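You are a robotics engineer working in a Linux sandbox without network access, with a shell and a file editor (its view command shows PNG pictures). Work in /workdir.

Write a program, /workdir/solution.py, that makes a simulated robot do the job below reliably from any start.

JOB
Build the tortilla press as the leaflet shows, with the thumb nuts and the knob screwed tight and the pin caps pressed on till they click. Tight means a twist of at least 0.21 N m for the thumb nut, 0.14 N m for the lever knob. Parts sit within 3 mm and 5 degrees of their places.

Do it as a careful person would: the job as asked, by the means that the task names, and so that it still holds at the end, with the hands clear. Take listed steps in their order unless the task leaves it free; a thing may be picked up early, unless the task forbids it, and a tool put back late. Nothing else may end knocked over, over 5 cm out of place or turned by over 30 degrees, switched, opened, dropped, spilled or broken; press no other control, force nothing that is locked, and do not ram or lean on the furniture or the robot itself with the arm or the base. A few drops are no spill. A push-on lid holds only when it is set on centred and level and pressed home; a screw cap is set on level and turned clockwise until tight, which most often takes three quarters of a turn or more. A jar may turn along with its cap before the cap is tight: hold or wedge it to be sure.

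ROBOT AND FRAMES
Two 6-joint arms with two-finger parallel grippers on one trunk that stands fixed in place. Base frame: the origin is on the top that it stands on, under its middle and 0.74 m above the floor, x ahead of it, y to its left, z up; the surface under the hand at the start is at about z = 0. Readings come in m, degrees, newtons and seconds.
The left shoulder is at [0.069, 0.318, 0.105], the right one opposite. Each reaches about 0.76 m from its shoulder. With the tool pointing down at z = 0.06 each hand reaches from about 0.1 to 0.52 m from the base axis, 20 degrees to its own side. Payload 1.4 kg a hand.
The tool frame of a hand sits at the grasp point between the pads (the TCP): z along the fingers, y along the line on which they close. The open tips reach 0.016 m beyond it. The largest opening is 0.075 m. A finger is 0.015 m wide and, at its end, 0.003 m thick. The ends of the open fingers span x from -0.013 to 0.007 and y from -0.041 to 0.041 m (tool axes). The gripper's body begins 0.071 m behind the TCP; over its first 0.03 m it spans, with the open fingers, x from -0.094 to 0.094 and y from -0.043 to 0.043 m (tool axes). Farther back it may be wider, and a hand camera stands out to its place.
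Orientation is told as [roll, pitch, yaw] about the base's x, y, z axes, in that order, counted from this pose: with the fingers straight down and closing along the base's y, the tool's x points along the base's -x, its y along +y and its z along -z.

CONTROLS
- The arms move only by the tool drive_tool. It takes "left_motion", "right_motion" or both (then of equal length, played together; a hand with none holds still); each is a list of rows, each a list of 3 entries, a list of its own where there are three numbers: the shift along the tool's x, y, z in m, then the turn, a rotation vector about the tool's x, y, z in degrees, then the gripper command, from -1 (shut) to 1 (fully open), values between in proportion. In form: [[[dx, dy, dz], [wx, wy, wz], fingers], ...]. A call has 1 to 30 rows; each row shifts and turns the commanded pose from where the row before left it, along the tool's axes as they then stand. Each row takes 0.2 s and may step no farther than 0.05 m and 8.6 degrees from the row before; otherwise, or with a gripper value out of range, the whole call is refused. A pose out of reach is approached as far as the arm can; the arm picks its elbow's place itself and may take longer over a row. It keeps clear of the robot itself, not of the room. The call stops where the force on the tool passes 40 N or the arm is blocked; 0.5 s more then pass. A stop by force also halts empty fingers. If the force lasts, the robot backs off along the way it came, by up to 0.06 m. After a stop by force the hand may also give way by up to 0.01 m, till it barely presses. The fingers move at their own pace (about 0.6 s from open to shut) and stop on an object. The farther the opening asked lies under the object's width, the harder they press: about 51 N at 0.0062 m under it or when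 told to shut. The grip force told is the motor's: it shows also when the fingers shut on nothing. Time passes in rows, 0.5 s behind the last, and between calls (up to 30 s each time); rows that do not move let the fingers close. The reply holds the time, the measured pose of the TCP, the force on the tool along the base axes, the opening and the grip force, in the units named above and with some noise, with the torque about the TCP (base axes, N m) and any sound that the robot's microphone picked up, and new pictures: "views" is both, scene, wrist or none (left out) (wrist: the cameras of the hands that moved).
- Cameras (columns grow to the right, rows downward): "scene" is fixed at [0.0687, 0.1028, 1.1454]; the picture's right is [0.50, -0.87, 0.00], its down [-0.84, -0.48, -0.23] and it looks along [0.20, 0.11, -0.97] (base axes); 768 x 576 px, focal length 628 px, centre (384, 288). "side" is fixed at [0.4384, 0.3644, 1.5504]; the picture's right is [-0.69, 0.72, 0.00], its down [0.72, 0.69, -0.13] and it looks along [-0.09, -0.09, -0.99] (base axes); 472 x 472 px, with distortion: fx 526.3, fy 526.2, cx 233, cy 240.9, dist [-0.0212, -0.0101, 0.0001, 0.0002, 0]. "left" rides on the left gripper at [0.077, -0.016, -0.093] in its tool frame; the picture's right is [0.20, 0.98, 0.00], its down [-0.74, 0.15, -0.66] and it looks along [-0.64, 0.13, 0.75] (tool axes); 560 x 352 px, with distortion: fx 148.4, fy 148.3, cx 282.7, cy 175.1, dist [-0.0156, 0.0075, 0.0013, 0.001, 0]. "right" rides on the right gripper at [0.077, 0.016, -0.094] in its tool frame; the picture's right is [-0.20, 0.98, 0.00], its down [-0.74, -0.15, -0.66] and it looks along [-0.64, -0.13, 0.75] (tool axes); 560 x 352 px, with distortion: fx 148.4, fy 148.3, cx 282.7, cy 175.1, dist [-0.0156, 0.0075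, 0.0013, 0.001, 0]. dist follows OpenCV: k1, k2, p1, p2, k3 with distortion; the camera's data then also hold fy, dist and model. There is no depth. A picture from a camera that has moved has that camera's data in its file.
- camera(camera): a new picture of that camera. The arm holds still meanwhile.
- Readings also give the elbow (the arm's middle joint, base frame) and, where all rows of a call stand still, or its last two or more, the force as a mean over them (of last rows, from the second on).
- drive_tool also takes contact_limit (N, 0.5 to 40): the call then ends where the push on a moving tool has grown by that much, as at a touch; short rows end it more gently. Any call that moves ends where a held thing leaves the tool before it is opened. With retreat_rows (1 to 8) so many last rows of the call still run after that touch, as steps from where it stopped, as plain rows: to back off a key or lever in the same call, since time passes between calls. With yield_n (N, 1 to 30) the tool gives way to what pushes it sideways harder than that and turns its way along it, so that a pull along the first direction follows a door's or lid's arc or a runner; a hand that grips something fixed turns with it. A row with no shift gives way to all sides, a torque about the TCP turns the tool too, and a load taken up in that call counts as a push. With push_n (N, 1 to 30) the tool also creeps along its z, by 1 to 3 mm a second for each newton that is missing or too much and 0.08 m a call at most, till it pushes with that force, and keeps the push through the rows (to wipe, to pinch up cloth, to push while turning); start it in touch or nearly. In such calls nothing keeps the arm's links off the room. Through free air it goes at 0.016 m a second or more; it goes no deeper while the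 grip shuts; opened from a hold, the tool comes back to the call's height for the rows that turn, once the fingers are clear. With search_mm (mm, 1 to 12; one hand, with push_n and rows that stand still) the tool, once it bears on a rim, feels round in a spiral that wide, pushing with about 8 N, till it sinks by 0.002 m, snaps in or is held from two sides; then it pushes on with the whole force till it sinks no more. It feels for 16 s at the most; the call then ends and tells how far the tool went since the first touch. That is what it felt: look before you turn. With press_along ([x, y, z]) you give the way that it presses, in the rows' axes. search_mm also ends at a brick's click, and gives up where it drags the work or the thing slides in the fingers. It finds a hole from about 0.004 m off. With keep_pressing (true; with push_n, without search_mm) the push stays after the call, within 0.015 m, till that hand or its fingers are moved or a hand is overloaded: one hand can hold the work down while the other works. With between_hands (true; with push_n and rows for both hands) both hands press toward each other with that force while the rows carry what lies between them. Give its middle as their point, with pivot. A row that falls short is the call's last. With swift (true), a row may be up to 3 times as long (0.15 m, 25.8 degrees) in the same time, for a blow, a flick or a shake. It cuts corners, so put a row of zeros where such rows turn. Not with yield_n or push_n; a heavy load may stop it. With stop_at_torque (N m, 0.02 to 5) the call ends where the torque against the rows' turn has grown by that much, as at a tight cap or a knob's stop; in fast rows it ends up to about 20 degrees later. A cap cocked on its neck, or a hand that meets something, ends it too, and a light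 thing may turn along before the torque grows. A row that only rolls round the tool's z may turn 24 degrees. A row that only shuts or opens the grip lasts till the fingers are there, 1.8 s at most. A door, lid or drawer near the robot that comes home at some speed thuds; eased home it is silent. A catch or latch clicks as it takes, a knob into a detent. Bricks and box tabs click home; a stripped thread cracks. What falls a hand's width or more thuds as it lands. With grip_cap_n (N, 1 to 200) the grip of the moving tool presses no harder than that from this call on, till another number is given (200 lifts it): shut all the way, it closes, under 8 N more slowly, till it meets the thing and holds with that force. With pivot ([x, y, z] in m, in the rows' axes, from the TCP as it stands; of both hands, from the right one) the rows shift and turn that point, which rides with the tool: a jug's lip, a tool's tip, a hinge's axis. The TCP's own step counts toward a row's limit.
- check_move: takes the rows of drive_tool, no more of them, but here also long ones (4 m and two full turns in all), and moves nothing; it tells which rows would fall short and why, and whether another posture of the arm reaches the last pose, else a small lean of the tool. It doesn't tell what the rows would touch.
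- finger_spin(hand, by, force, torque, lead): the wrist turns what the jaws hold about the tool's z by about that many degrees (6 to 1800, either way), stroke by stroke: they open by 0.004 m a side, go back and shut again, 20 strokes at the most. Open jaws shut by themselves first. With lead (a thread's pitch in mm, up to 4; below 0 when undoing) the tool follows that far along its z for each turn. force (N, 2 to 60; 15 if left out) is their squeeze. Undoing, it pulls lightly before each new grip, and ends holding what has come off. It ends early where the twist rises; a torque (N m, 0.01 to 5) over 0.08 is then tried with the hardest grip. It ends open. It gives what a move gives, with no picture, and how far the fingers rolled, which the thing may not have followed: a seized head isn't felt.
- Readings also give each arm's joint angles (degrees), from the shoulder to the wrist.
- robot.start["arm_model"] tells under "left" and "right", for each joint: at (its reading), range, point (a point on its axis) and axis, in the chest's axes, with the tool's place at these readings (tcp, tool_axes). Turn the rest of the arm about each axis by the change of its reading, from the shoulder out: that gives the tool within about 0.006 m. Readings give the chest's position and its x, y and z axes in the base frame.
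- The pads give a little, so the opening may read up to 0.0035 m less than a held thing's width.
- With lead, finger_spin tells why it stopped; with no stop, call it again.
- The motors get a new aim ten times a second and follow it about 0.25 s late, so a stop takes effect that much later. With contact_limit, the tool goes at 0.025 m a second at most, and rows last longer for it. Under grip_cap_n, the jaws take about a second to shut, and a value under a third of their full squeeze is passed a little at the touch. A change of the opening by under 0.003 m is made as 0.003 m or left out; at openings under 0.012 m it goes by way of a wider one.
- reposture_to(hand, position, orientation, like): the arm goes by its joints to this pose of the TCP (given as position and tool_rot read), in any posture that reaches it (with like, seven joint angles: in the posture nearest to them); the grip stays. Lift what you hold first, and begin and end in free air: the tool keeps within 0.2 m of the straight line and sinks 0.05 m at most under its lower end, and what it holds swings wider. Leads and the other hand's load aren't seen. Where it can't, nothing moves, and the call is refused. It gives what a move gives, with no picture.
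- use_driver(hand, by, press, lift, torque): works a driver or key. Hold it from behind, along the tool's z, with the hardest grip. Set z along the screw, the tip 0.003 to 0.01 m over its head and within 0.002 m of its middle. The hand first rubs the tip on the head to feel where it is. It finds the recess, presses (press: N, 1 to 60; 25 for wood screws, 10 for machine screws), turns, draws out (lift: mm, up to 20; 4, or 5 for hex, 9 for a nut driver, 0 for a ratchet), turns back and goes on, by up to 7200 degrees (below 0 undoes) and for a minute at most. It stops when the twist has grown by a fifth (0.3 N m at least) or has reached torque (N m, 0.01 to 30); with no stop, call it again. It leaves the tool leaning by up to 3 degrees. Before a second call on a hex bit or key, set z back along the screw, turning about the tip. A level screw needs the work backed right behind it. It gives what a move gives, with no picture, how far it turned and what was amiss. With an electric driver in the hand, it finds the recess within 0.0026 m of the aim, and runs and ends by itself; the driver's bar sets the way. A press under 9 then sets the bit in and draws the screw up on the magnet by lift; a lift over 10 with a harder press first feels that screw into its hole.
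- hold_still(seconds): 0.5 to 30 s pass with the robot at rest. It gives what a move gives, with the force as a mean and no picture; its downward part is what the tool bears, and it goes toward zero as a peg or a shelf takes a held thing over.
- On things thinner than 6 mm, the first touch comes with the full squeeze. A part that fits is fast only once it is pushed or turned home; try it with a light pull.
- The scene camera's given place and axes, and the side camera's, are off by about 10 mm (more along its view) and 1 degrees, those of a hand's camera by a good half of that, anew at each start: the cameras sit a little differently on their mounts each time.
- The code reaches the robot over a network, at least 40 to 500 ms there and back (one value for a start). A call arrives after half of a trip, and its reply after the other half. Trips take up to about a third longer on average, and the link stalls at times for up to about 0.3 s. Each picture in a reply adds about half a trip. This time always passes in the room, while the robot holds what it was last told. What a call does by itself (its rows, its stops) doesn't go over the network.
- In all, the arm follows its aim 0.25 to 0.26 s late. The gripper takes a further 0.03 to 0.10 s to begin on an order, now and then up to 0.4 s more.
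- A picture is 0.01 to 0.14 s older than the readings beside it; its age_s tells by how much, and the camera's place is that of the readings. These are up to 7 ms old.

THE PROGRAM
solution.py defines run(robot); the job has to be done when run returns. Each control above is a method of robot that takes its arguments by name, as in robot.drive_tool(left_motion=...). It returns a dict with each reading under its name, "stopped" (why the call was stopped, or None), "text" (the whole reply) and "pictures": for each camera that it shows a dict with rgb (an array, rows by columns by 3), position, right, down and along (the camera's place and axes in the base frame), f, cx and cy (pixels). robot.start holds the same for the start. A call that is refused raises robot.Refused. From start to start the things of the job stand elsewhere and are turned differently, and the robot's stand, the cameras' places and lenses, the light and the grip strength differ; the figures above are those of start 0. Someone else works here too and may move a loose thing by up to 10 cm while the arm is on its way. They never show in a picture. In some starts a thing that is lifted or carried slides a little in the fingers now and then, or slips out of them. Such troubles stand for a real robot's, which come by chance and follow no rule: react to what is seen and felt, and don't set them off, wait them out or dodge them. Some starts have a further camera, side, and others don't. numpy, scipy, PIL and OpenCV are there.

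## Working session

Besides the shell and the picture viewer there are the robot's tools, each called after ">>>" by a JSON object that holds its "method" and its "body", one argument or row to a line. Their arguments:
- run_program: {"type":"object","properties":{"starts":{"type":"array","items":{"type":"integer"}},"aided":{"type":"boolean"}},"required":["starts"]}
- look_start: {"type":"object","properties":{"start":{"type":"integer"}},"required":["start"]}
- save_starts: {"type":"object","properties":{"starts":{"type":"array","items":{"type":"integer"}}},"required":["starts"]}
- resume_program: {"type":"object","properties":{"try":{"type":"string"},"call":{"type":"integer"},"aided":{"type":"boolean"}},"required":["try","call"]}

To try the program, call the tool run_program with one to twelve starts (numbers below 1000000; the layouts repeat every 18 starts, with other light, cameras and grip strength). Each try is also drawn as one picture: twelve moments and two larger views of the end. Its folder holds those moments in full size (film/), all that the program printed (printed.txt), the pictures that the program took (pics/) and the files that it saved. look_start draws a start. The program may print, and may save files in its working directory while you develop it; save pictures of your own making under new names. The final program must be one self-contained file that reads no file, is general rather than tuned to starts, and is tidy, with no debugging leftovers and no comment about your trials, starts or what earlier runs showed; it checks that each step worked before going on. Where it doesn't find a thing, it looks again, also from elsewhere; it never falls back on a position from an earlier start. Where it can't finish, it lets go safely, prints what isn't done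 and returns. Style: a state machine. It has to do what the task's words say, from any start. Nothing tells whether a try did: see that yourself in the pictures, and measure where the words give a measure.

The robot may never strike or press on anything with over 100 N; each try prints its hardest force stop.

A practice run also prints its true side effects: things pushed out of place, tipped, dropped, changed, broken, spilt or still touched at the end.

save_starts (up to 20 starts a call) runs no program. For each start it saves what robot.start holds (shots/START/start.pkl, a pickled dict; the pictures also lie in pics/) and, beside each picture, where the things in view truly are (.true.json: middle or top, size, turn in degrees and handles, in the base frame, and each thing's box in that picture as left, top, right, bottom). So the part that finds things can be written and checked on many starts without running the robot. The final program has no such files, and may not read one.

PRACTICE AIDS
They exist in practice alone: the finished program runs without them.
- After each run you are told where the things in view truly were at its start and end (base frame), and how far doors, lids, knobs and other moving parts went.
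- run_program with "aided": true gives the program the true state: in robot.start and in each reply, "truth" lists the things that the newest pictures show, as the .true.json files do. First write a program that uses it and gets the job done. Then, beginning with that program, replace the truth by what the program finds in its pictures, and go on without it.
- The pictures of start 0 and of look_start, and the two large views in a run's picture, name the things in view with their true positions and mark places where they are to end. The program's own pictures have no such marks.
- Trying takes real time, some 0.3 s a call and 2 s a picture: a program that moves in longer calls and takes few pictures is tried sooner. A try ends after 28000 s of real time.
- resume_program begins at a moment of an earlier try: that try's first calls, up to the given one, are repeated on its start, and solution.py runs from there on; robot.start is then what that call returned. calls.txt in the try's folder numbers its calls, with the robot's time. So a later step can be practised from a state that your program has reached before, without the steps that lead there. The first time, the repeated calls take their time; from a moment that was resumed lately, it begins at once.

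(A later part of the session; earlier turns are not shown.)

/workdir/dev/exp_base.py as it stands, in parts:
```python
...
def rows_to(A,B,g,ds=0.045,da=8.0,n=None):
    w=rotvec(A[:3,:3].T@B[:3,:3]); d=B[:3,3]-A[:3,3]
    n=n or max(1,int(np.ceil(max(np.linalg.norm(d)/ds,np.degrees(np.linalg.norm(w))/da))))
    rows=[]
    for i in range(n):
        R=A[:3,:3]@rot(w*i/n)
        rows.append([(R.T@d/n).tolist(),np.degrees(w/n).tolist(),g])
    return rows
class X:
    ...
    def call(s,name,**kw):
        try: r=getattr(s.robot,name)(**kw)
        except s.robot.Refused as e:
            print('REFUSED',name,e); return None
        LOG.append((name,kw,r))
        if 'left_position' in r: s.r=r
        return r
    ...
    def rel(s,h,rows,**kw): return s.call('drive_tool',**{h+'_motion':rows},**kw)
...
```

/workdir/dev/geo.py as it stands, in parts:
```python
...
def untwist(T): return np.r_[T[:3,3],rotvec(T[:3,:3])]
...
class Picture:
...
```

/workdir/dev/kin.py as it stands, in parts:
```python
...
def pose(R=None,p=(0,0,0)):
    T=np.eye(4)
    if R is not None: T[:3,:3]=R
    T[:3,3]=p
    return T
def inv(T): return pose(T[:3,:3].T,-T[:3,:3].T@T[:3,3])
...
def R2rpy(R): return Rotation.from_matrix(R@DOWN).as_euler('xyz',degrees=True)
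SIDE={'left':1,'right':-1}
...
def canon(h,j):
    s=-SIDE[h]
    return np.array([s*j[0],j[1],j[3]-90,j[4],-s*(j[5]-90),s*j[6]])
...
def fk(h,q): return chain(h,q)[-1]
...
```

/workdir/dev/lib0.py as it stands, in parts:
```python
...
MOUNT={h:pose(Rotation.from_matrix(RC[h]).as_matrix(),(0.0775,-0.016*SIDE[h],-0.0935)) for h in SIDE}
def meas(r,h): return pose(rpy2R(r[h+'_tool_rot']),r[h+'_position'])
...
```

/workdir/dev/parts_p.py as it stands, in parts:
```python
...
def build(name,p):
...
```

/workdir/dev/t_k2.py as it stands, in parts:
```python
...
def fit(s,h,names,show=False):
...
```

View /workdir/tmp/a.png

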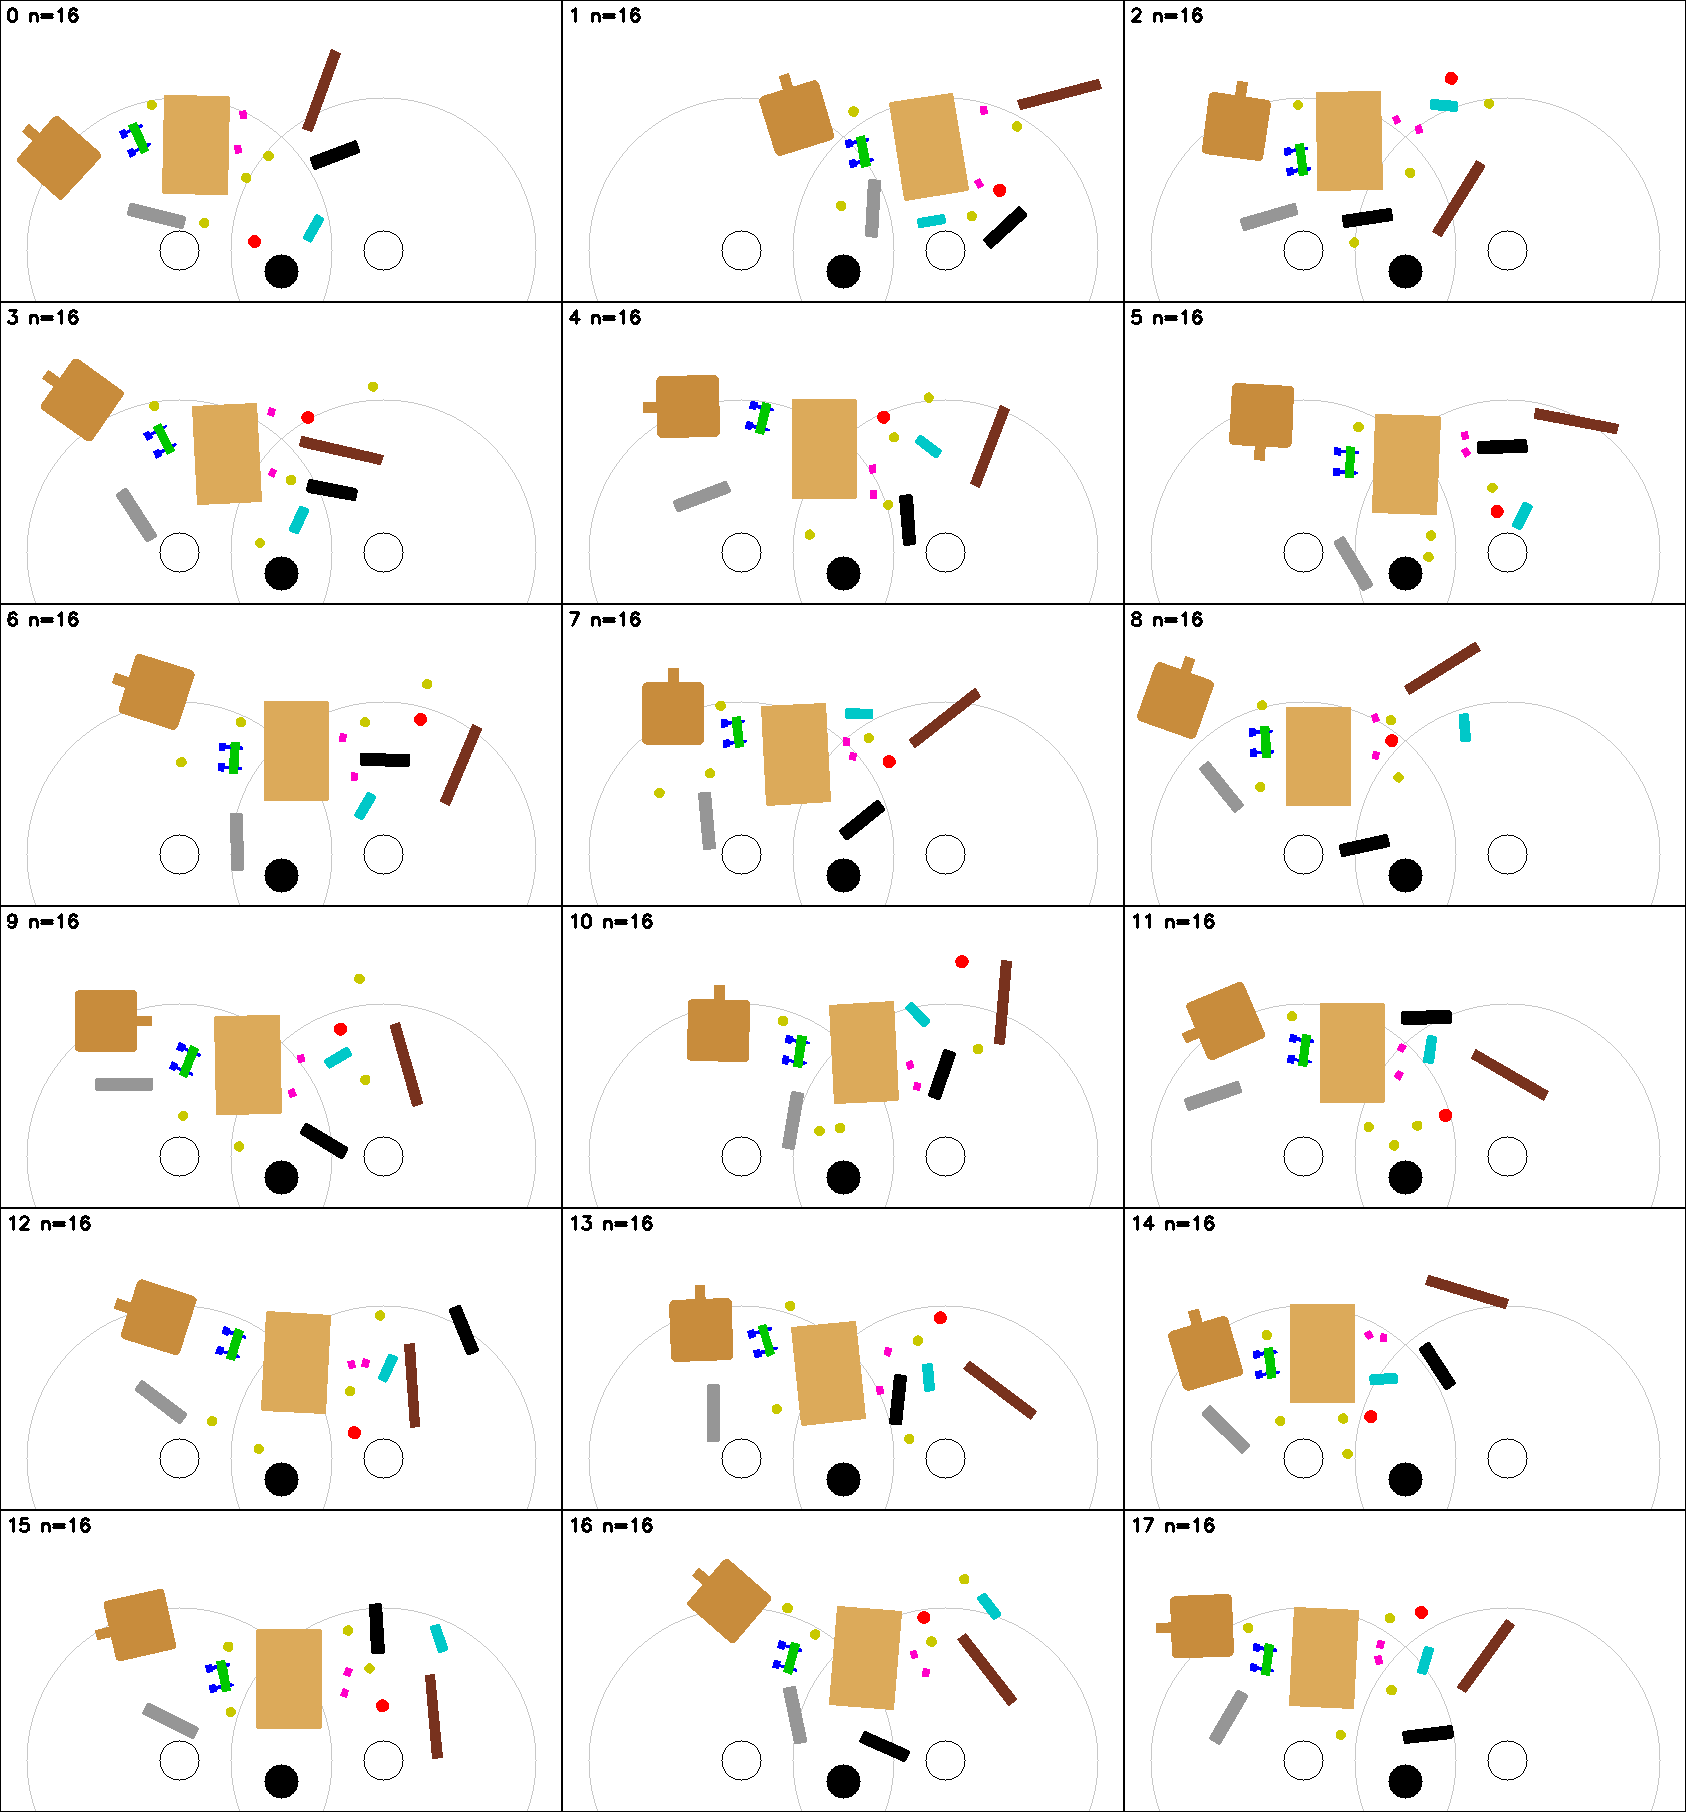

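```bash
cd /workdir/dev; cat t_ba_f.py; cat e4.py | head -80
```

```text
from lib0 import *
obs=[]
for run in ('005_start4','007_start4','007_start13','008_start4','008_start13'):
    L=pickle.load(open(f'../runs/{run}/log.pkl','rb')); s=int(run.split('start')[1])
    for i,(n,k,r) in enumerate(L[1:]):
        for h in SIDE:
            if h in r.get('pictures',{}) and r[h+'_width']>0.04 and (k.get('tag')=='sweep' or (run[:3]=='005' and i<6) or (k.get('tag') and i%12==0)): obs.append(((s,h),r[h+'_width'],Picture(r['pictures'][h])))
for s in range(18):
    d=pickle.load(open(f'../shots/{s}/start.pkl','rb'))
    for h in SIDE: obs.append(((s,h),0.075,Picture(d['pictures'][h])))
X={}
for key,w,pic in obs:
    if key not in X: X[key]=fit_mount(pic,key[1],w).X
keys=list(X); pars=[(n,k) for n in ('carrier','runner') for k in PAR[n]]; P0={p:PAR[p[0]][p[1]] for p in pars}
for it,sig in enumerate([3,3,2,2,1.5,1.5,1,1,1,0.7,0.7,0.7,0.7]):
    JS={n:shape_jac(n,PAR[pk(n)]) for n in FN['left']+FN['right']}
    n=6*len(keys)+len(pars); H=np.zeros((n,n)); g=np.zeros(n); tot=[]
    for key,w,pic in obs:
        for nm,f in zip(FN[key[1]],fingers(w)):
            s=SH[nm]; T=inv(X[key])@f; i,ww=pic.outline(s,T); Y=apply(T,s.P[i]); nn=pic.normals(Y,s.Tn[i]@T[:3,:3].T); Jx=edge_jacobian(pic,Y,nn)
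            r,like=match(*pic.peaks(pic.project(Y),nn,i<0,2*sig+1),np.zeros(len(i)),sig)
            J=np.zeros((len(i),n)); c=6*keys.index(key); J[:,c:c+6]=-Jx
            for k,dP in JS[nm].items(): J[:,6*len(keys)+pars.index((pk(nm),k))]=(Jx[:,:3]*(dP[i]@T[:3,:3].T)).sum(1)
            W=ww*like/max(sig,0.7)**2; H+=J.T@(J*W[:,None]); g+=J.T@(W*r); tot.append((like.mean(),np.sqrt((W*r*r).sum()/W.sum())))
    for j,key in enumerate(keys):
        p=1/np.r_[0.005,0.005,0.012,[0.008]*3]**2; H[6*j:6*j+6,6*j:6*j+6]+=np.diag(p); g[6*j:6*j+6]-=p*untwist(inv(MOUNT[key[1]])@X[key])
    for j,p in enumerate(pars):
        sd=0.1 if p[1] in('za','x0') else 1.5 if p[1] in('z3','zc') else 4; j+=6*len(keys); H[j,j]+=1/sd**2; g[j]-=(PAR[p[0]][p[1]]-P0[p])/sd**2
    d=np.linalg.solve(H,g)
    for j,key in enumerate(keys): X[key]=X[key]@twist(d[6*j:6*j+6])
    for j,p in enumerate(pars): PAR[p[0]][p[1]]+=d[6*len(keys)+j]
    rebuild(); print(it,np.mean(tot,0))
    if it in(5,8):
        for key in keys:
            w,pic=[(w,p) for k,w,p in obs if k==key][0]; a=fit_mount(pic,key[1],w); b=fit_mount(pic,key[1],w,X[key])
            if a.score>b.score+0.02: X[key]=a.X
for n in ('carrier','runner'): print({k:round(v,1) for k,v in PAR[n].items()})
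D=np.array([untwist(inv(MOUNT[k[1]])@X[k]) for k in keys])*np.r_[[1000]*3,[57.3]*3]; print(D.mean(0),D.std(0)); print(D[:4].round(1),keys[:4])
save_par(); pickle.dump(X,open('mounts.pkl','wb'))
ims=[]
for key,w,pic in [obs[2],obs[-36],obs[-28],obs[-15]]:
    im=zoom(pic.rgb[:,:,::-1],120,130,480,330,2,0.6,0)
    for n,f in zip(FN[key[1]],fingers(w)): draw(im,pic,SH[n],inv(X[key])@f,[],2,o=(120,130))
    ims.append(im)
cv2.imwrite('../tmp/a.png',tile(ims,2))
RC={'right':np.array([[-0.2017,0.9794,0],[-0.7387,-0.1523,-0.6566],[-0.643,-0.1324,0.7544]]).T,'left':np.array([[0.2030,0.9792,0],[-0.7387,0.1523,-0.6566],[-0.643,0.1324,0.7544]]).T}
def run(robot):
    x=X(robot); rng=np.random.default_rng(1)
    tr=robot.start['truth']; tr=tr['things'] if isinstance(tr,dict) else tr
    boxes=[]
    for t in tr:
        s=np.array(t['size'])/2
        if t['tilt']: s=np.array([s.max(),s.max(),0.011])
        boxes.append((pose(rz(t['yaw']),t['centre']),s))
    base=[t for t in tr if t['name']=='press base'][0]; bc=np.array(base['centre'])
    boxes+=[(pose(None,(0,0,0.4)),np.array([0.05,0.05,0.4])),(pose(None,(0.4,0,-0.05)),np.array([2,2,0.05])),(pose(None,(bc[0]+0.27,bc[1],0.2)),np.array([0.1,0.26,0.2])),(pose(None,(0.8,0,0.2)),np.array([0.07,2,1]))]
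    Q={h:canon(h,x.r[h+'_joint angles']) for h in SIDE}
    def clear(h,q,m=0.018):
        B=arm_balls(h,q,0.075); o='left' if h=='right' else 'right'
        if min(box_dist(B,*b) for b in boxes)<m: return False
        O=arm_balls(o,Q[o],0.075)
        return (np.linalg.norm(B[:,None,:3]-O[None,:,:3],axis=2)-B[:,None,3]-O[None,:,3]).min()>0.04
    def seg(h,a,b): return all(clear(h,a+(b-a)*t) for t in np.linspace(0,1,int(np.abs(b-a).max()/5)+2)[1:])
    def goq(h,q,**kw):
        a=Q[h]; path=None
        if seg(h,a,q): path=[q]
        else:
            for k in range(30):
                u=(a+q)/2+rng.normal(0,10,6); u[1]-=rng.uniform(5,30); u[2]-=rng.uniform(0,10); u=np.clip(u,LO[h]+8,HI[h]-8); u[2]=max(u[2],-60)
                if clear(h,u) and seg(h,a,u) and seg(h,u,q): path=[u,q]; break
        if path is None: return False
        rows=[]; T=meas(x.r,h)
        for b in path:
            n=int(np.abs(b-a).max()/4)+1
            for t in np.linspace(0,1,n+1)[1:]:
                U=fk(h,a+(b-a)*t); rows+=rows_to(T,U,1); T=U
            a=b
        rows+=[[[0,0,0],[0,0,0],1]]*2
        while len(rows)>30: x.rel(h,rows[:30]); rows=rows[30:]
        x.rel(h,rows,**kw); Q[h]=canon(h,x.r[h+'_joint angles'])
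        if x.r['stopped']: print(x.r['stopped'])
        return True
    def views(h,c,n,dist,tag):
        got=[]
        for k in range(4000):
            az=rng.uniform(-180,180); R=rz(az)@ry(rng.uniform(-45,25))@rx(rng.uniform(-35,35))@DOWN
            d=RC[h]@np.array([rng.uniform(-0.4,0.4),rng.uniform(-0.75,-0.15),1]); d/=np.linalg.norm(d)
            p=c-R@(d*rng.uniform(*dist)+[0.077,0,-0.093]); T=pose(R,p)
            if margin(h,T)<6: continue
            v=R@d
            if any(v@g>np.cos(np.radians(28 if n<10 else 8)) for g,_ in got): continue
            q=ik(h,T)
            if clear(h,q,0.022): got.append((v,q))
            if len(got)>=n: break
        qs=[q for _,q in got]; m=0
        while qs:
            i=int(np.argmin([np.abs(q-Q[h]).max() for q in qs]))
            if goq(h,qs.pop(i),views='wrist'): LOG[-1][1]['tag']=tag; m+=1
        print(h,tag,m)
    park={'left':np.array([50,-10,-10,70,0,0.]),'right':np.array([-50,-10,-10,70,0,0.])}
    for h in SIDE: print(goq(h,park[h]))
    x.pic('scene');x.pic('side')
    for h in SIDE:
        for g in (1,0.3,-0.4,-1): x.rel(h,[[[0,0,0],[0,0,0],g]]*2,views='wrist'); LOG[-1][1]['tag']='sweep'
        x.rel(h,[[[0,0,0],[0,0,0],1]]*2)
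        views(h,bc+[-0.05,0,0],22,(0.14,0.3),'press base')
        done=set()
        for t in tr:
            c=np.array(t['centre'])
            if t['name'] in done or t['name'] in('press base','pin rest') or (c[1]>bc[1])!=(h=='left'): continue
            done.add(t['name']); big=max(t['size'])>0.2
            views(h,c,7,(0.13,0.2) if big else (0.085,0.135),t['name'])
        goq(h,park[h])
    x.save()
```

```bash
cd /workdir/dev; export OMP_NUM_THREADS=1 OPENBLAS_NUM_THREADS=1; cp mounts.pkl mounts0.pkl; cp par.json par1.json; sed -i 's/enumerate(\[3,3,2,2,1.5,1.5,1,1,1,0.7,0.7,0.7,0.7\])/enumerate([1.5,1,1,0.7,0.7,0.7,0.7,0.7])/' t_ba_f.py; python t_ba_f.py | tail -9; python - <<'E'
from t_k2 import *
for s,h in ((4,'left'),(4,'right'),(13,'left'),(13,'right')): fit(s,h,['off','tool','base','k','back'],True)
E
python - <<'E'
from lib0 import *
d=pickle.load(open('../shots/3/start.pkl','rb'))
for s in range(6):
    d=pickle.load(open(f'../shots/{s}/start.pkl','rb'))
    for h in SIDE:
        p=Picture(d['pictures'][h]); print(s,h,untwist(inv(MOUNT[h])@inv(meas(d,h))@p.given).round(4),p.f,p.c,p.dist)
print(d['arm_model']['left'])
E
```

```text
6 [0.6248 0.1278]
7 [0.6251 0.1271]
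{'x0': np.float64(4.0), 'x1': np.float64(4.6), 'x2': np.float64(4.1), 'x3': np.float64(3.4), 'o0': np.float64(2.5), 'o1': np.float64(7.5), 'o2': np.float64(23.4), 'o3': np.float64(24.3), 'z0': np.float64(19.7), 'z1': np.float64(-11.2), 'z2': np.float64(-47.9), 'z3': np.float64(-67.0), 'i0': np.float64(0.2), 'i1': np.float64(0.2), 'i2': np.float64(3.3), 'b0': np.float64(-2.7), 'b1': np.float64(-9.7), 'b2': np.float64(-60.9), 'za': np.float64(16.0), 'zb': np.float64(13.5), 'zc': np.float64(-43.0)}
{'x0': np.float64(4.0), 'x1': np.float64(4.3), 'x2': np.float64(4.5), 'x3': np.float64(4.7), 'o0': np.float64(1.3), 'o1': np.float64(7.3), 'o2': np.float64(24.7), 'o3': np.float64(24.7), 'z0': np.float64(22.6), 'z1': np.float64(-11.4), 'z2': np.float64(-53.4), 'z3': np.float64(-61.0), 'i0': np.float64(-0.1), 'i1': np.float64(-0.1), 'i2': np.float64(2.6), 'b0': np.float64(-6.4), 'b1': np.float64(-19.3), 'b2': np.float64(-59.4), 'za': np.float64(16.0), 'zb': np.float64(2.6), 'zc': np.float64(-42.7)}
[ 0.3138  0.8562  1.0767 -0.0241  0.0472  0.0036] [3.1002 4.3427 8.0126 0.2507 0.3113 0.3219]
[[  1.2  -6.3  10.1   0.2  -0.3   0.5]
 [  1.    6.9 -11.9   0.1   0.1  -0. ]
 [ -6.2  -2.4 -11.6  -0.3   0.6  -0.3]
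 [ -3.    3.6  -1.7  -0.5  -0.4  -0.5]] [(4, 'right'), (4, 'left'), (13, 'left'), (13, 'right')]
4 left ['off', 'tool', 'base', 'k', 'back'] cost 660 med pos [1.38 1.1  1.24] rot [0.11 0.14 0.1 ]
     off [ 0.17 -0.31  0.63 -3.27 -0.89 -1.2 ] +- [0.95 0.07 0.39 0.13 0.03 0.52]
     tool [ 1.81 -1.03 -1.67  0.02 -0.02 -0.32] +- [0.14 0.43 0.3  0.02 0.02 0.52]
     base [-14.06   0.18  -0.86   0.23  -0.27   0.17] +- [0.15 0.16 0.61 0.02 0.03 0.95]
     k [ 0.    0.06 -0.11  0.25  0.99  0.15] +- [1.   0.01 0.07 0.08 0.13 0.65]
     back [-0.1  -0.05  0.08  0.06 -0.02 -0.04] +- [0.01 0.02 0.02 0.02 0.02 0.01]
4 right ['off', 'tool', 'base', 'k', 'back'] cost 313 med pos [0.46 0.46 0.26] rot [0.13 0.06 0.09]
     off [ 0.28  0.03  0.2  -0.3  -0.94  3.32] +- [0.95 0.05 0.14 0.07 0.02 0.49]
     tool [ 1.83  0.25 -0.64  0.12 -0.03  0.04] +- [0.06 0.39 0.15 0.01 0.01 0.49]
     base [ 0.75 -1.59 -1.04  0.11 -0.86  0.03] +- [0.1  0.09 0.33 0.02 0.02 0.95]
     k [-0.    0.05  0.05  0.46  0.77  0.32] +- [1.   0.   0.02 0.04 0.08 0.63]
     back [-0.1  -0.    0.01  0.01 -0.03 -0.01] +- [0.01 0.01 0.01 0.01 0.01 0.01]
13 left ['off', 'tool', 'base', 'k', 'back'] cost 224 med pos [0.23 0.32 0.29] rot [0.13 0.09 0.09]
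     off [-0.15  0.07 -0.46 -0.13  0.39 -4.12] +- [0.95 0.04 0.2  0.08 0.02 0.5 ]
     tool [ 1.79 -0.1  -0.77 -0.03  0.03  0.16] +- [0.08 0.4  0.19 0.02 0.02 0.5 ]
     base [-0.63  2.62 -1.44 -0.08 -0.64 -0.02] +- [0.08 0.08 0.39 0.02 0.02 0.95]
     k [-0.    0.05  0.08  0.41  1.27 -0.14] +- [1.   0.   0.04 0.05 0.12 0.67]
     back [-0.08 -0.01 -0.01 -0.01  0.01 -0.02] +- [0.01 0.01 0.01 0.01 0.01 0.01]
13 right ['off', 'tool', 'base', 'k', 'back'] cost 218 med pos [0.47 0.3  0.31] rot [0.07 0.08 0.1 ]
     off [ 0.04  0.3  -0.46  1.04 -0.48 -0.9 ] +- [0.95 0.05 0.19 0.09 0.02 0.48]
     tool [ 1.73  0.35 -1.35  0.04 -0.01 -0.01] +- [0.08 0.39 0.23 0.01 0.02 0.48]
     base [ 3.35  0.97 -3.14  0.03 -0.92  0.  ] +- [0.14 0.12 0.44 0.03 0.03 0.95]
     k [-0.    0.05  0.06  0.46  1.   -0.01] +- [1.   0.   0.03 0.06 0.11 0.58]
     back [-0.12 -0.02 -0.01  0.02 -0.02 -0.01] +- [0.01 0.01 0.01 0.01 0.01 0.01]
0 left [-0.0003 -0.0004  0.0004 -0.0013  0.0007 -0.0022] [148.4 148.3] [282.35 174.79] [-0.0156  0.0075  0.0013  0.001   0.    ]
0 right [-0.0007  0.0011 -0.0003 -0.0004  0.0003  0.0001] [148.4 148.3] [282.35 174.79] [-0.0156  0.0075  0.0013  0.001   0.    ]
1 left [-0.0001 -0.0001  0.0004 -0.0009  0.0011  0.0001] [148.4 148.3] [282.35 174.79] [-0.0156  0.0075  0.0013  0.001   0.    ]
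1 right [ 0.0003  0.0007 -0.0001  0.0005 -0.0003 -0.0003] [148.4 148.3] [282.35 174.79] [-0.0156  0.0075  0.0013  0.001   0.    ]
2 left [ 0.0003 -0.0026  0.0008 -0.0016 -0.0027 -0.0006] [148.4 148.3] [282.35 174.79] [-0.0156  0.0075  0.0013  0.001   0.    ]
2 right [ 0.0009  0.0008 -0.0005 -0.002  -0.0022  0.0014] [148.4 148.3] [282.35 174.79] [-0.0156  0.0075  0.0013  0.001   0.    ]
3 left [ 0.0003 -0.0003  0.0006  0.0002 -0.0008  0.0009] [148.4 148.3] [282.35 174.79] [-0.0156  0.0075  0.0013  0.001   0.    ]
3 right [ 0.0016  0.0005 -0.0005 -0.0001 -0.0021  0.002 ] [148.4 148.3] [282.35 174.79] [-0.0156  0.0075  0.0013  0.001   0.    ]
4 left [-0.0007 -0.0002  0.007   0.0005  0.0009 -0.0011] [148.4 148.3] [282.35 174.79] [-0.0156  0.0075  0.0013  0.001   0.    ]
4 right [-0.0005  0.0008 -0.0001  0.0001 -0.      0.0004] [148.4 148.3] [282.35 174.79] [-0.0156  0.0075  0.0013  0.001   0.    ]
5 left [-0.0003 -0.0006  0.0004  0.0005  0.0009  0.0002] [148.4 148.3] [282.35 174.79] [-0.0156  0.0075  0.0013  0.001   0.    ]
5 right [-0.0008  0.0003 -0.0007  0.0003 -0.0006  0.0008] [148.4 148.3] [282.35 174.79] [-0.0156  0.0075  0.0013  0.001   0.    ]
{'at': [0.38, 25.66, 0.0, 74.61, 80.46, 89.74, 0.4], 'range': [[-148.0, 173.0], [-88.0, 118.0], [0.0, 0.0], [2.0, 175.0], [-88.0, 88.0], [2.0, 178.0], [-118.0, 118.0]], 'point': [[0.06, 0.3, -0.0409], [0.08, 0.2998, 0.0], [0.08, 0.2998, 0.0], [0.1943, 0.2991, 0.238], [0.4461, 0.2974, 0.2533], [0.4846, 0.2972, 0.1788], [0.4447, 0.2973, 0.1441]], 'axis': [[0.0, 0.0, -1.0], [0.0066, 1.0, 0.0], [0.0, 0.0, 0.0], [0.0066, 1.0, 0.0], [0.0066, 1.0, 0.0], [0.9999, -0.0066, -0.0129], [0.0129, 0.0044, 0.9999]], 'slides': [False, False, False, False, False, False, False], 'tcp': [0.399, 0.2967, 0.0136], 'tool_axes': [[-0.9999, -0.0004, 0.0129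], [-0.0004, 1.0, -0.0044], [-0.0129, -0.0044, -0.9999]]}
```

```bash
cd /workdir/dev; export OMP_NUM_THREADS=1 OPENBLAS_NUM_THREADS=1; python - <<'E'
import json
P=json.load(open('par.json'))
for n in ('carrier','runner'):
    p=P[n]
    for k in ('x0','x1','x2','x3','b0','b1','b2'): p[k]+=1.78
    for k in ('z1','z2','z3','zc'): p[k]-=1.1
    p.update(z0=15.8,za=15.9,zb=13,b0=2.5,b1=-6.5,o0=3,i0=0.01,i1=0.02)
json.dump(P,open('par.json','w'))
E
sed -i "s/sd=0.1 if p\[1\] in('za','x0') else 1.5 if p\[1\] in('z3','zc') else 4/sd=0.01 if p[1] in('za','z0','zb') else 0.03 if p[1] in ('x0','x1','z1','z2','z3','zc') else 1/" t_ba_f.py;  python t_ba_f.py | tail -9; python - <<'E'
from t_k2 import *
for s,h in ((4,'right'),(13,'left'),(13,'right')): fit(s,h,['off','tool','base','k','back'],True)
E
```

```text
6 [0.6396 0.1429]
7 [0.6396 0.1428]
{'x0': np.float64(5.8), 'x1': np.float64(6.3), 'x2': np.float64(5.9), 'x3': np.float64(5.1), 'o0': np.float64(2.8), 'o1': np.float64(7.3), 'o2': np.float64(23.3), 'o3': np.float64(24.2), 'z0': np.float64(15.8), 'z1': np.float64(-12.3), 'z2': np.float64(-49.0), 'z3': np.float64(-68.1), 'i0': np.float64(0.5), 'i1': np.float64(-0.2), 'i2': np.float64(3.2), 'b0': np.float64(3.6), 'b1': np.float64(-6.7), 'b2': np.float64(-59.4), 'za': np.float64(15.9), 'zb': np.float64(13.0), 'zc': np.float64(-44.1)}
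{'x0': np.float64(5.8), 'x1': np.float64(6.0), 'x2': np.float64(6.3), 'x3': np.float64(6.4), 'o0': np.float64(2.4), 'o1': np.float64(7.4), 'o2': np.float64(24.8), 'o3': np.float64(24.8), 'z0': np.float64(15.8), 'z1': np.float64(-12.5), 'z2': np.float64(-54.5), 'z3': np.float64(-62.1), 'i0': np.float64(0.2), 'i1': np.float64(-0.2), 'i2': np.float64(2.5), 'b0': np.float64(4.1), 'b1': np.float64(-9.0), 'b2': np.float64(-57.3), 'za': np.float64(15.9), 'zb': np.float64(13.0), 'zc': np.float64(-43.8)}
[ 0.3162  0.2946 -0.8738 -0.0089  0.0457  0.0023] [3.0618 4.3383 8.0076 0.2522 0.3116 0.3242]
[[  1.   -6.9   8.1   0.2  -0.3   0.5]
 [  1.3   6.4 -13.9   0.1   0.1  -0. ]
 [ -5.9  -2.9 -13.6  -0.3   0.6  -0.2]
 [ -3.2   3.   -3.6  -0.4  -0.5  -0.5]] [(4, 'right'), (4, 'left'), (13, 'left'), (13, 'right')]
4 right ['off', 'tool', 'base', 'k', 'back'] cost 305 med pos [0.48 0.34 0.28] rot [0.12 0.07 0.09]
     off [ 0.27  0.03  0.31 -0.3  -0.92  3.28] +- [0.95 0.05 0.13 0.07 0.02 0.49]
     tool [ 0.01  0.09  0.41  0.11 -0.06  0.08] +- [0.06 0.38 0.15 0.01 0.01 0.49]
     base [ 0.7  -1.5  -1.13  0.1  -0.86  0.03] +- [0.1  0.09 0.33 0.02 0.02 0.95]
     k [0.   0.05 0.03 0.45 0.77 0.39] +- [1.   0.   0.02 0.04 0.08 0.63]
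     back [-0.1  -0.01  0.   -0.   -0.04 -0.01] +- [0.01 0.01 0.01 0.01 0.01 0.01]
13 left ['off', 'tool', 'base', 'k', 'back'] cost 337 med pos [0.62 0.61 0.48] rot [0.11 0.16 0.12]
     off [-0.04 -0.13 -0.03 -0.41  0.39 -2.42] +- [0.95 0.05 0.22 0.09 0.02 1.06]
     tool [ 0.38 -1.13 -0.07 -0.01  0.06 -1.51] +- [0.1  0.82 0.22 0.02 0.02 1.06]
     base [-0.5   1.6  -0.19 -0.03 -0.56 -0.04] +- [0.1  0.11 0.46 0.02 0.03 0.95]
     k [-0.    0.06  0.07  0.34  0.61  0.01] +- [1.   0.   0.04 0.06 0.14 0.68]
     back [-0.07 -0.02 -0.02 -0.01 -0.03 -0.04] +- [0.01 0.01 0.01 0.01 0.01 0.01]
13 right ['off', 'tool', 'base', 'k', 'back'] cost 186 med pos [0.32 0.27 0.29] rot [0.07 0.08 0.1 ]
     off [ 0.08  0.2  -0.06  0.95 -0.45 -0.83] +- [0.95 0.05 0.18 0.08 0.02 0.49]
     tool [-0.01  0.23 -0.51  0.05 -0.02 -0.03] +- [0.08 0.38 0.22 0.01 0.02 0.49]
     base [ 4.    1.05 -3.16 -0.02 -0.94  0.01] +- [0.12 0.11 0.42 0.02 0.03 0.95]
     k [ 0.    0.05  0.02  0.49  0.96 -0.18] +- [1.   0.   0.03 0.05 0.11 0.58]
     back [-0.13 -0.02 -0.    0.03 -0.02 -0.01] +- [0.01 0.01 0.01 0.01 0.01 0.01]
```

View /workdir/tmp/a.png

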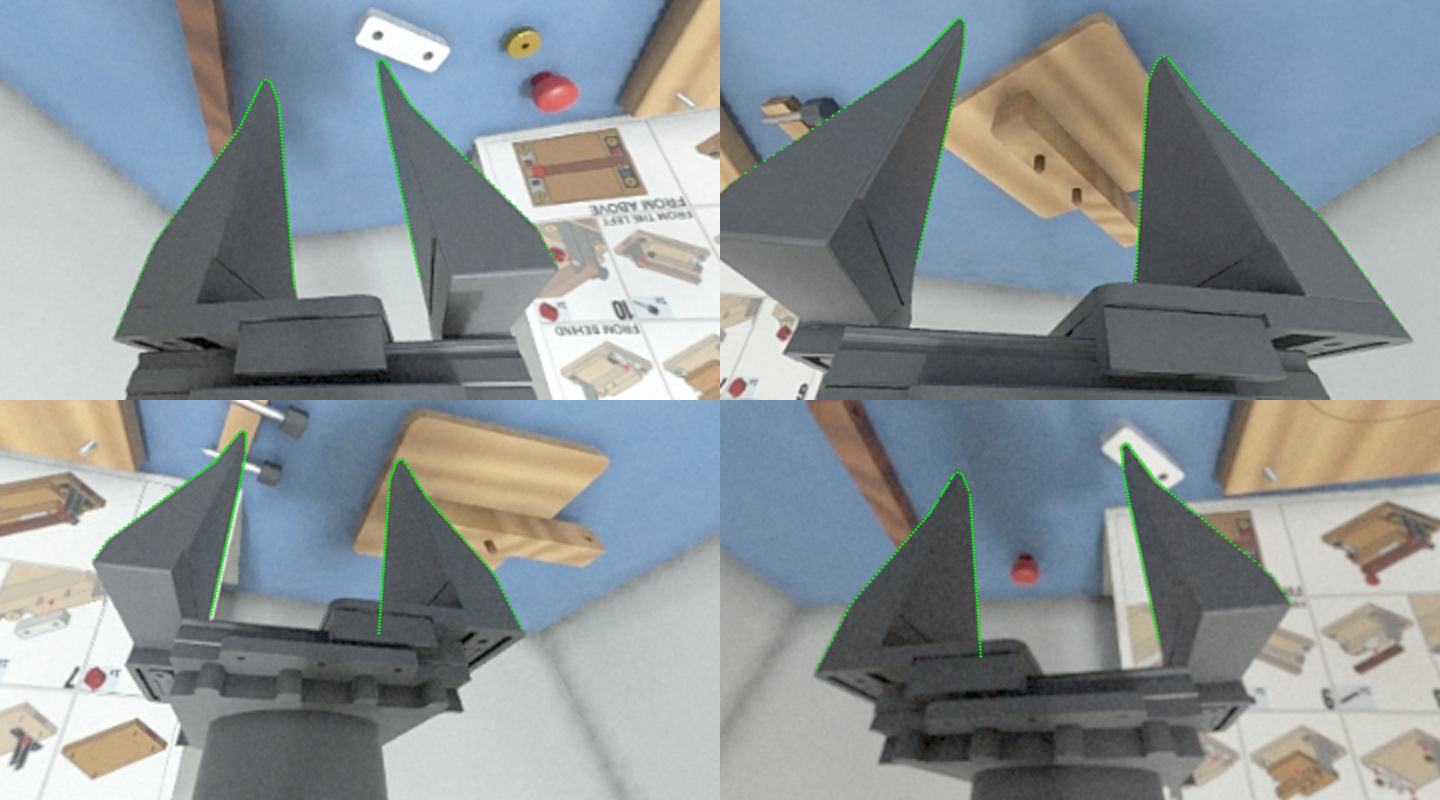

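```bash
cd /workdir/dev
python -c "
import json
for k,v in json.load(open('par.json')).items(): print(k,{a:round(b,2) for a,b in v.items()})"
```

```text
base {'L': 144.57, 'W': 94.71, 'z0': 0.3, 'z1': 24.47, 'r': 2.63, 'xn': -117.59, 'yn': 57.09, 'xf': 118.92, 'yf': 67.51, 'rs': 2.9, 'zs': 40.32, 'rc': 82.33, 'xc': 0.97}
hinge {'L': 83.89, 'W': 17.93, 't': 3.38, 'r': 5.15, 'yh': 67.98, 'rh': 3.79, 'g': 14.84, 'o': 18.71, 'e': 13.64, 'H': 48.41, 're': 4.56, 'zh': 35.66, 'rp': 4.8}
fork {'L': 73.02, 'W': 18.06, 't': 3.21, 'r': 5.24, 'yh': 57.06, 'rh': 4.01, 'g': 14.94, 'o': 18.67, 'e': 13.76, 'H': 90.44, 're': 4.66, 'zh': 77.59, 'rp': 4.77}
plate {'L': 89.94, 'W': 90.02, 't': 16.18, 'r': 11.96, 'x0': -74.76, 'x1': 132.04, 'w': 14.0, 'H': 48.83, 'rr': 4.15, 'xh': 118.09, 'zh': 35.31, 'rp': 4.3, 'p0': -34.94, 'p1': 15.16, 'rg': 3.75, 'zp': 60.51, 'zb': 17.21}
lever {'L': 123.16, 'w': 13.92, 'H': 21.39, 'r': 4.58, 'xh': -110, 'zh': 11, 'rp': 4.4, 'xs': 108.5, 'rs': 2.9, 'zs': 32.5}
pad {'L': 40.07, 'w': 14.06, 'H': 16.34, 'r': 5.02, 'xh': 25.05, 'rh': 4.65}
nut {'R': 13.6, 'z0': 4.42, 'H': 14.03, 'rb': 9.29, 'rh': 3.02, 'R2': 12.6, 'z1': 14.0}
knob {'rn': 10.87, 'zn': 15.73, 'R': 17.57, 'R0': 17.49, 'z0': 16.76, 'z1': 27.8, 'R2': 16.49, 'z2': 29.85, 'R3': 9.26, 'z3': 32.81, 'H': 33.86}
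cap {'F': 21.87, 'L': 17.34, 'rh': 5.23}
pin {'F': 21.35, 'Lh': 16.85, 'r': 3.9, 'Lt': 45, 'rt': 2.2, 'Ls': 52.3}
rest {'L': 45.06, 'W': 12.07, 'H': 12.16, 'z': 7.0, 'a': 25.7, 'b': 34.3}
carrier {'x0': 5.81, 'x1': 6.35, 'x2': 5.85, 'x3': 5.09, 'o0': 2.84, 'o1': 7.34, 'o2': 23.28, 'o3': 24.24, 'z0': 15.8, 'z1': -12.28, 'z2': -48.97, 'z3': -68.09, 'i0': 0.51, 'i1': -0.18, 'i2': 3.23, 'b0': 3.56, 'b1': -6.7, 'b2': -59.36, 'za': 15.9, 'zb': 13.0, 'zc': -44.08}
runner {'x0': 5.82, 'x1': 6.05, 'x2': 6.27, 'x3': 6.4, 'o0': 2.41, 'o1': 7.42, 'o2': 24.81, 'o3': 24.75, 'z0': 15.8, 'z1': -12.48, 'z2': -54.5, 'z3': -62.09, 'i0': 0.21, 'i1': -0.18, 'i2': 2.52, 'b0': 4.11, 'b1': -8.98, 'b2': -57.29, 'za': 15.9, 'zb': 13.0, 'zc': -43.77}
```

```bash
cd /workdir/dev; cat > e6.py <<'E'
def run(robot):
    x=X(robot); h='right'; q0=np.array([30,20,0,65,5,30.]); T=fk(h,q0); rng=np.random.default_rng(0)
    x.call('reposture_to',hand=h,position=T[:3,3].tolist(),orientation=R2rpy(T[:3,:3]).tolist()); aim=T.copy(); out=[]
    def go(Ts,tag):
        nonlocal aim
        rows=[]
        for U in Ts: rows+=rows_to(aim,U,1); aim=U
        x.rel(h,rows); out.append((tag,aim,meas(x.r,h),canon(h,x.r[h+'_joint angles'])))
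    sh=lambda d:pose(None,np.array(d)/1000)
    for ax in range(3):
        for k in list(range(1,13))+list(range(11,-1,-1)): go([sh(np.eye(3)[ax]*0.35*k)@T],f'ax{ax}')
    for i in range(8):
        go([sh(rng.normal(0,12,3))@T],'away'); go([T],'back')
        go([fk(h,q0+a*np.array([.5,.8,.5,1,1,1])) for a in (0.7,-0.6,0.5,-0.4,0.3,-0.2,0.1,0)],'dither')
    for i in range(8):
        go([sh(rng.normal(0,12,3))@T],'away'); go([sh([0,0,6])@T]+[sh([0,0,6-k])@T for k in range(1,7)],'slow')
    pickle.dump(out,open('out.pkl','wb'))
E
cat kin.py exp_base.py e6.py > ../solution.py
```

```text
(no output)
```

>>> {"method": "run_program", "body": {
  "starts": [13],
  "aided": true
}}

```text
start 13: the program ran to its end; ended at 123 s after 113 calls; force stops 0; side effects: none; picture: runs/010_start13/film.png
truly, at the start (base frame, m): press base middle [0.311, 0.042, 0.021], turned -84.0 degrees; hinge bracket middle [0.194, 0.382, 0.025], turned -180.0 degrees; lever bracket middle [0.233, -0.162, 0.046], turned -6.0 degrees; pressing plate middle [0.459, 0.417, 0.031], turned -88.0 degrees; pivot pin middle [0.376, 0.227, 0.011], turned 50.0 degrees; wear pad middle [0.299, -0.251, 0.009], turned 5.0 degrees; press lever middle [0.261, -0.462, 0.017], turned 143.0 degrees; pivot pin middle [0.433, 0.244, 0.011], turned 50.0 degrees; thumb nut middle [0.205, 0.195, 0.008], turned 153.0 degrees; thumb nut middle [0.509, 0.155, 0.008], turned 55.0 degrees; thumb nut middle [0.118, -0.195, 0.008], turned -166.0 degrees; thumb nut middle [0.407, -0.22, 0.008], turned -107.0 degrees; pin cap middle [0.261, -0.109, 0.011], turned -24.0 degrees; pin cap middle [0.374, -0.132, 0.011], turned -42.0 degrees; lever knob middle [0.474, -0.286, 0.017],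 turned 180.0 degrees; pin rest middle [0.408, 0.225, 0.007], turned -73.0 degrees
truly, at the end (base frame, m): press base middle [0.311, 0.042, 0.021], turned -84.0 degrees; hinge bracket middle [0.194, 0.382, 0.025], turned -180.0 degrees; lever bracket middle [0.233, -0.162, 0.046], turned -6.0 degrees; pressing plate middle [0.459, 0.417, 0.031], turned -88.0 degrees; pivot pin middle [0.376, 0.227, 0.011], turned 50.0 degrees; wear pad middle [0.299, -0.251, 0.009], turned 5.0 degrees; press lever middle [0.261, -0.462, 0.017], turned 143.0 degrees; pivot pin middle [0.433, 0.244, 0.011], turned 50.0 degrees; thumb nut middle [0.205, 0.195, 0.008], turned 153.0 degrees; thumb nut middle [0.509, 0.155, 0.008], turned 55.0 degrees; thumb nut middle [0.118, -0.195, 0.008], turned -166.0 degrees; thumb nut middle [0.407, -0.22, 0.008], turned -107.0 degrees; pin cap middle [0.261, -0.109, 0.011], turned -24.0 degrees; pin cap middle [0.374, -0.132, 0.011], turned -42.0 degrees; lever knob middle [0.474, -0.286, 0.017], turned 180.0 degrees; pin rest middle [0.408, 0.225, 0.007], turned -73.0 degrees
```

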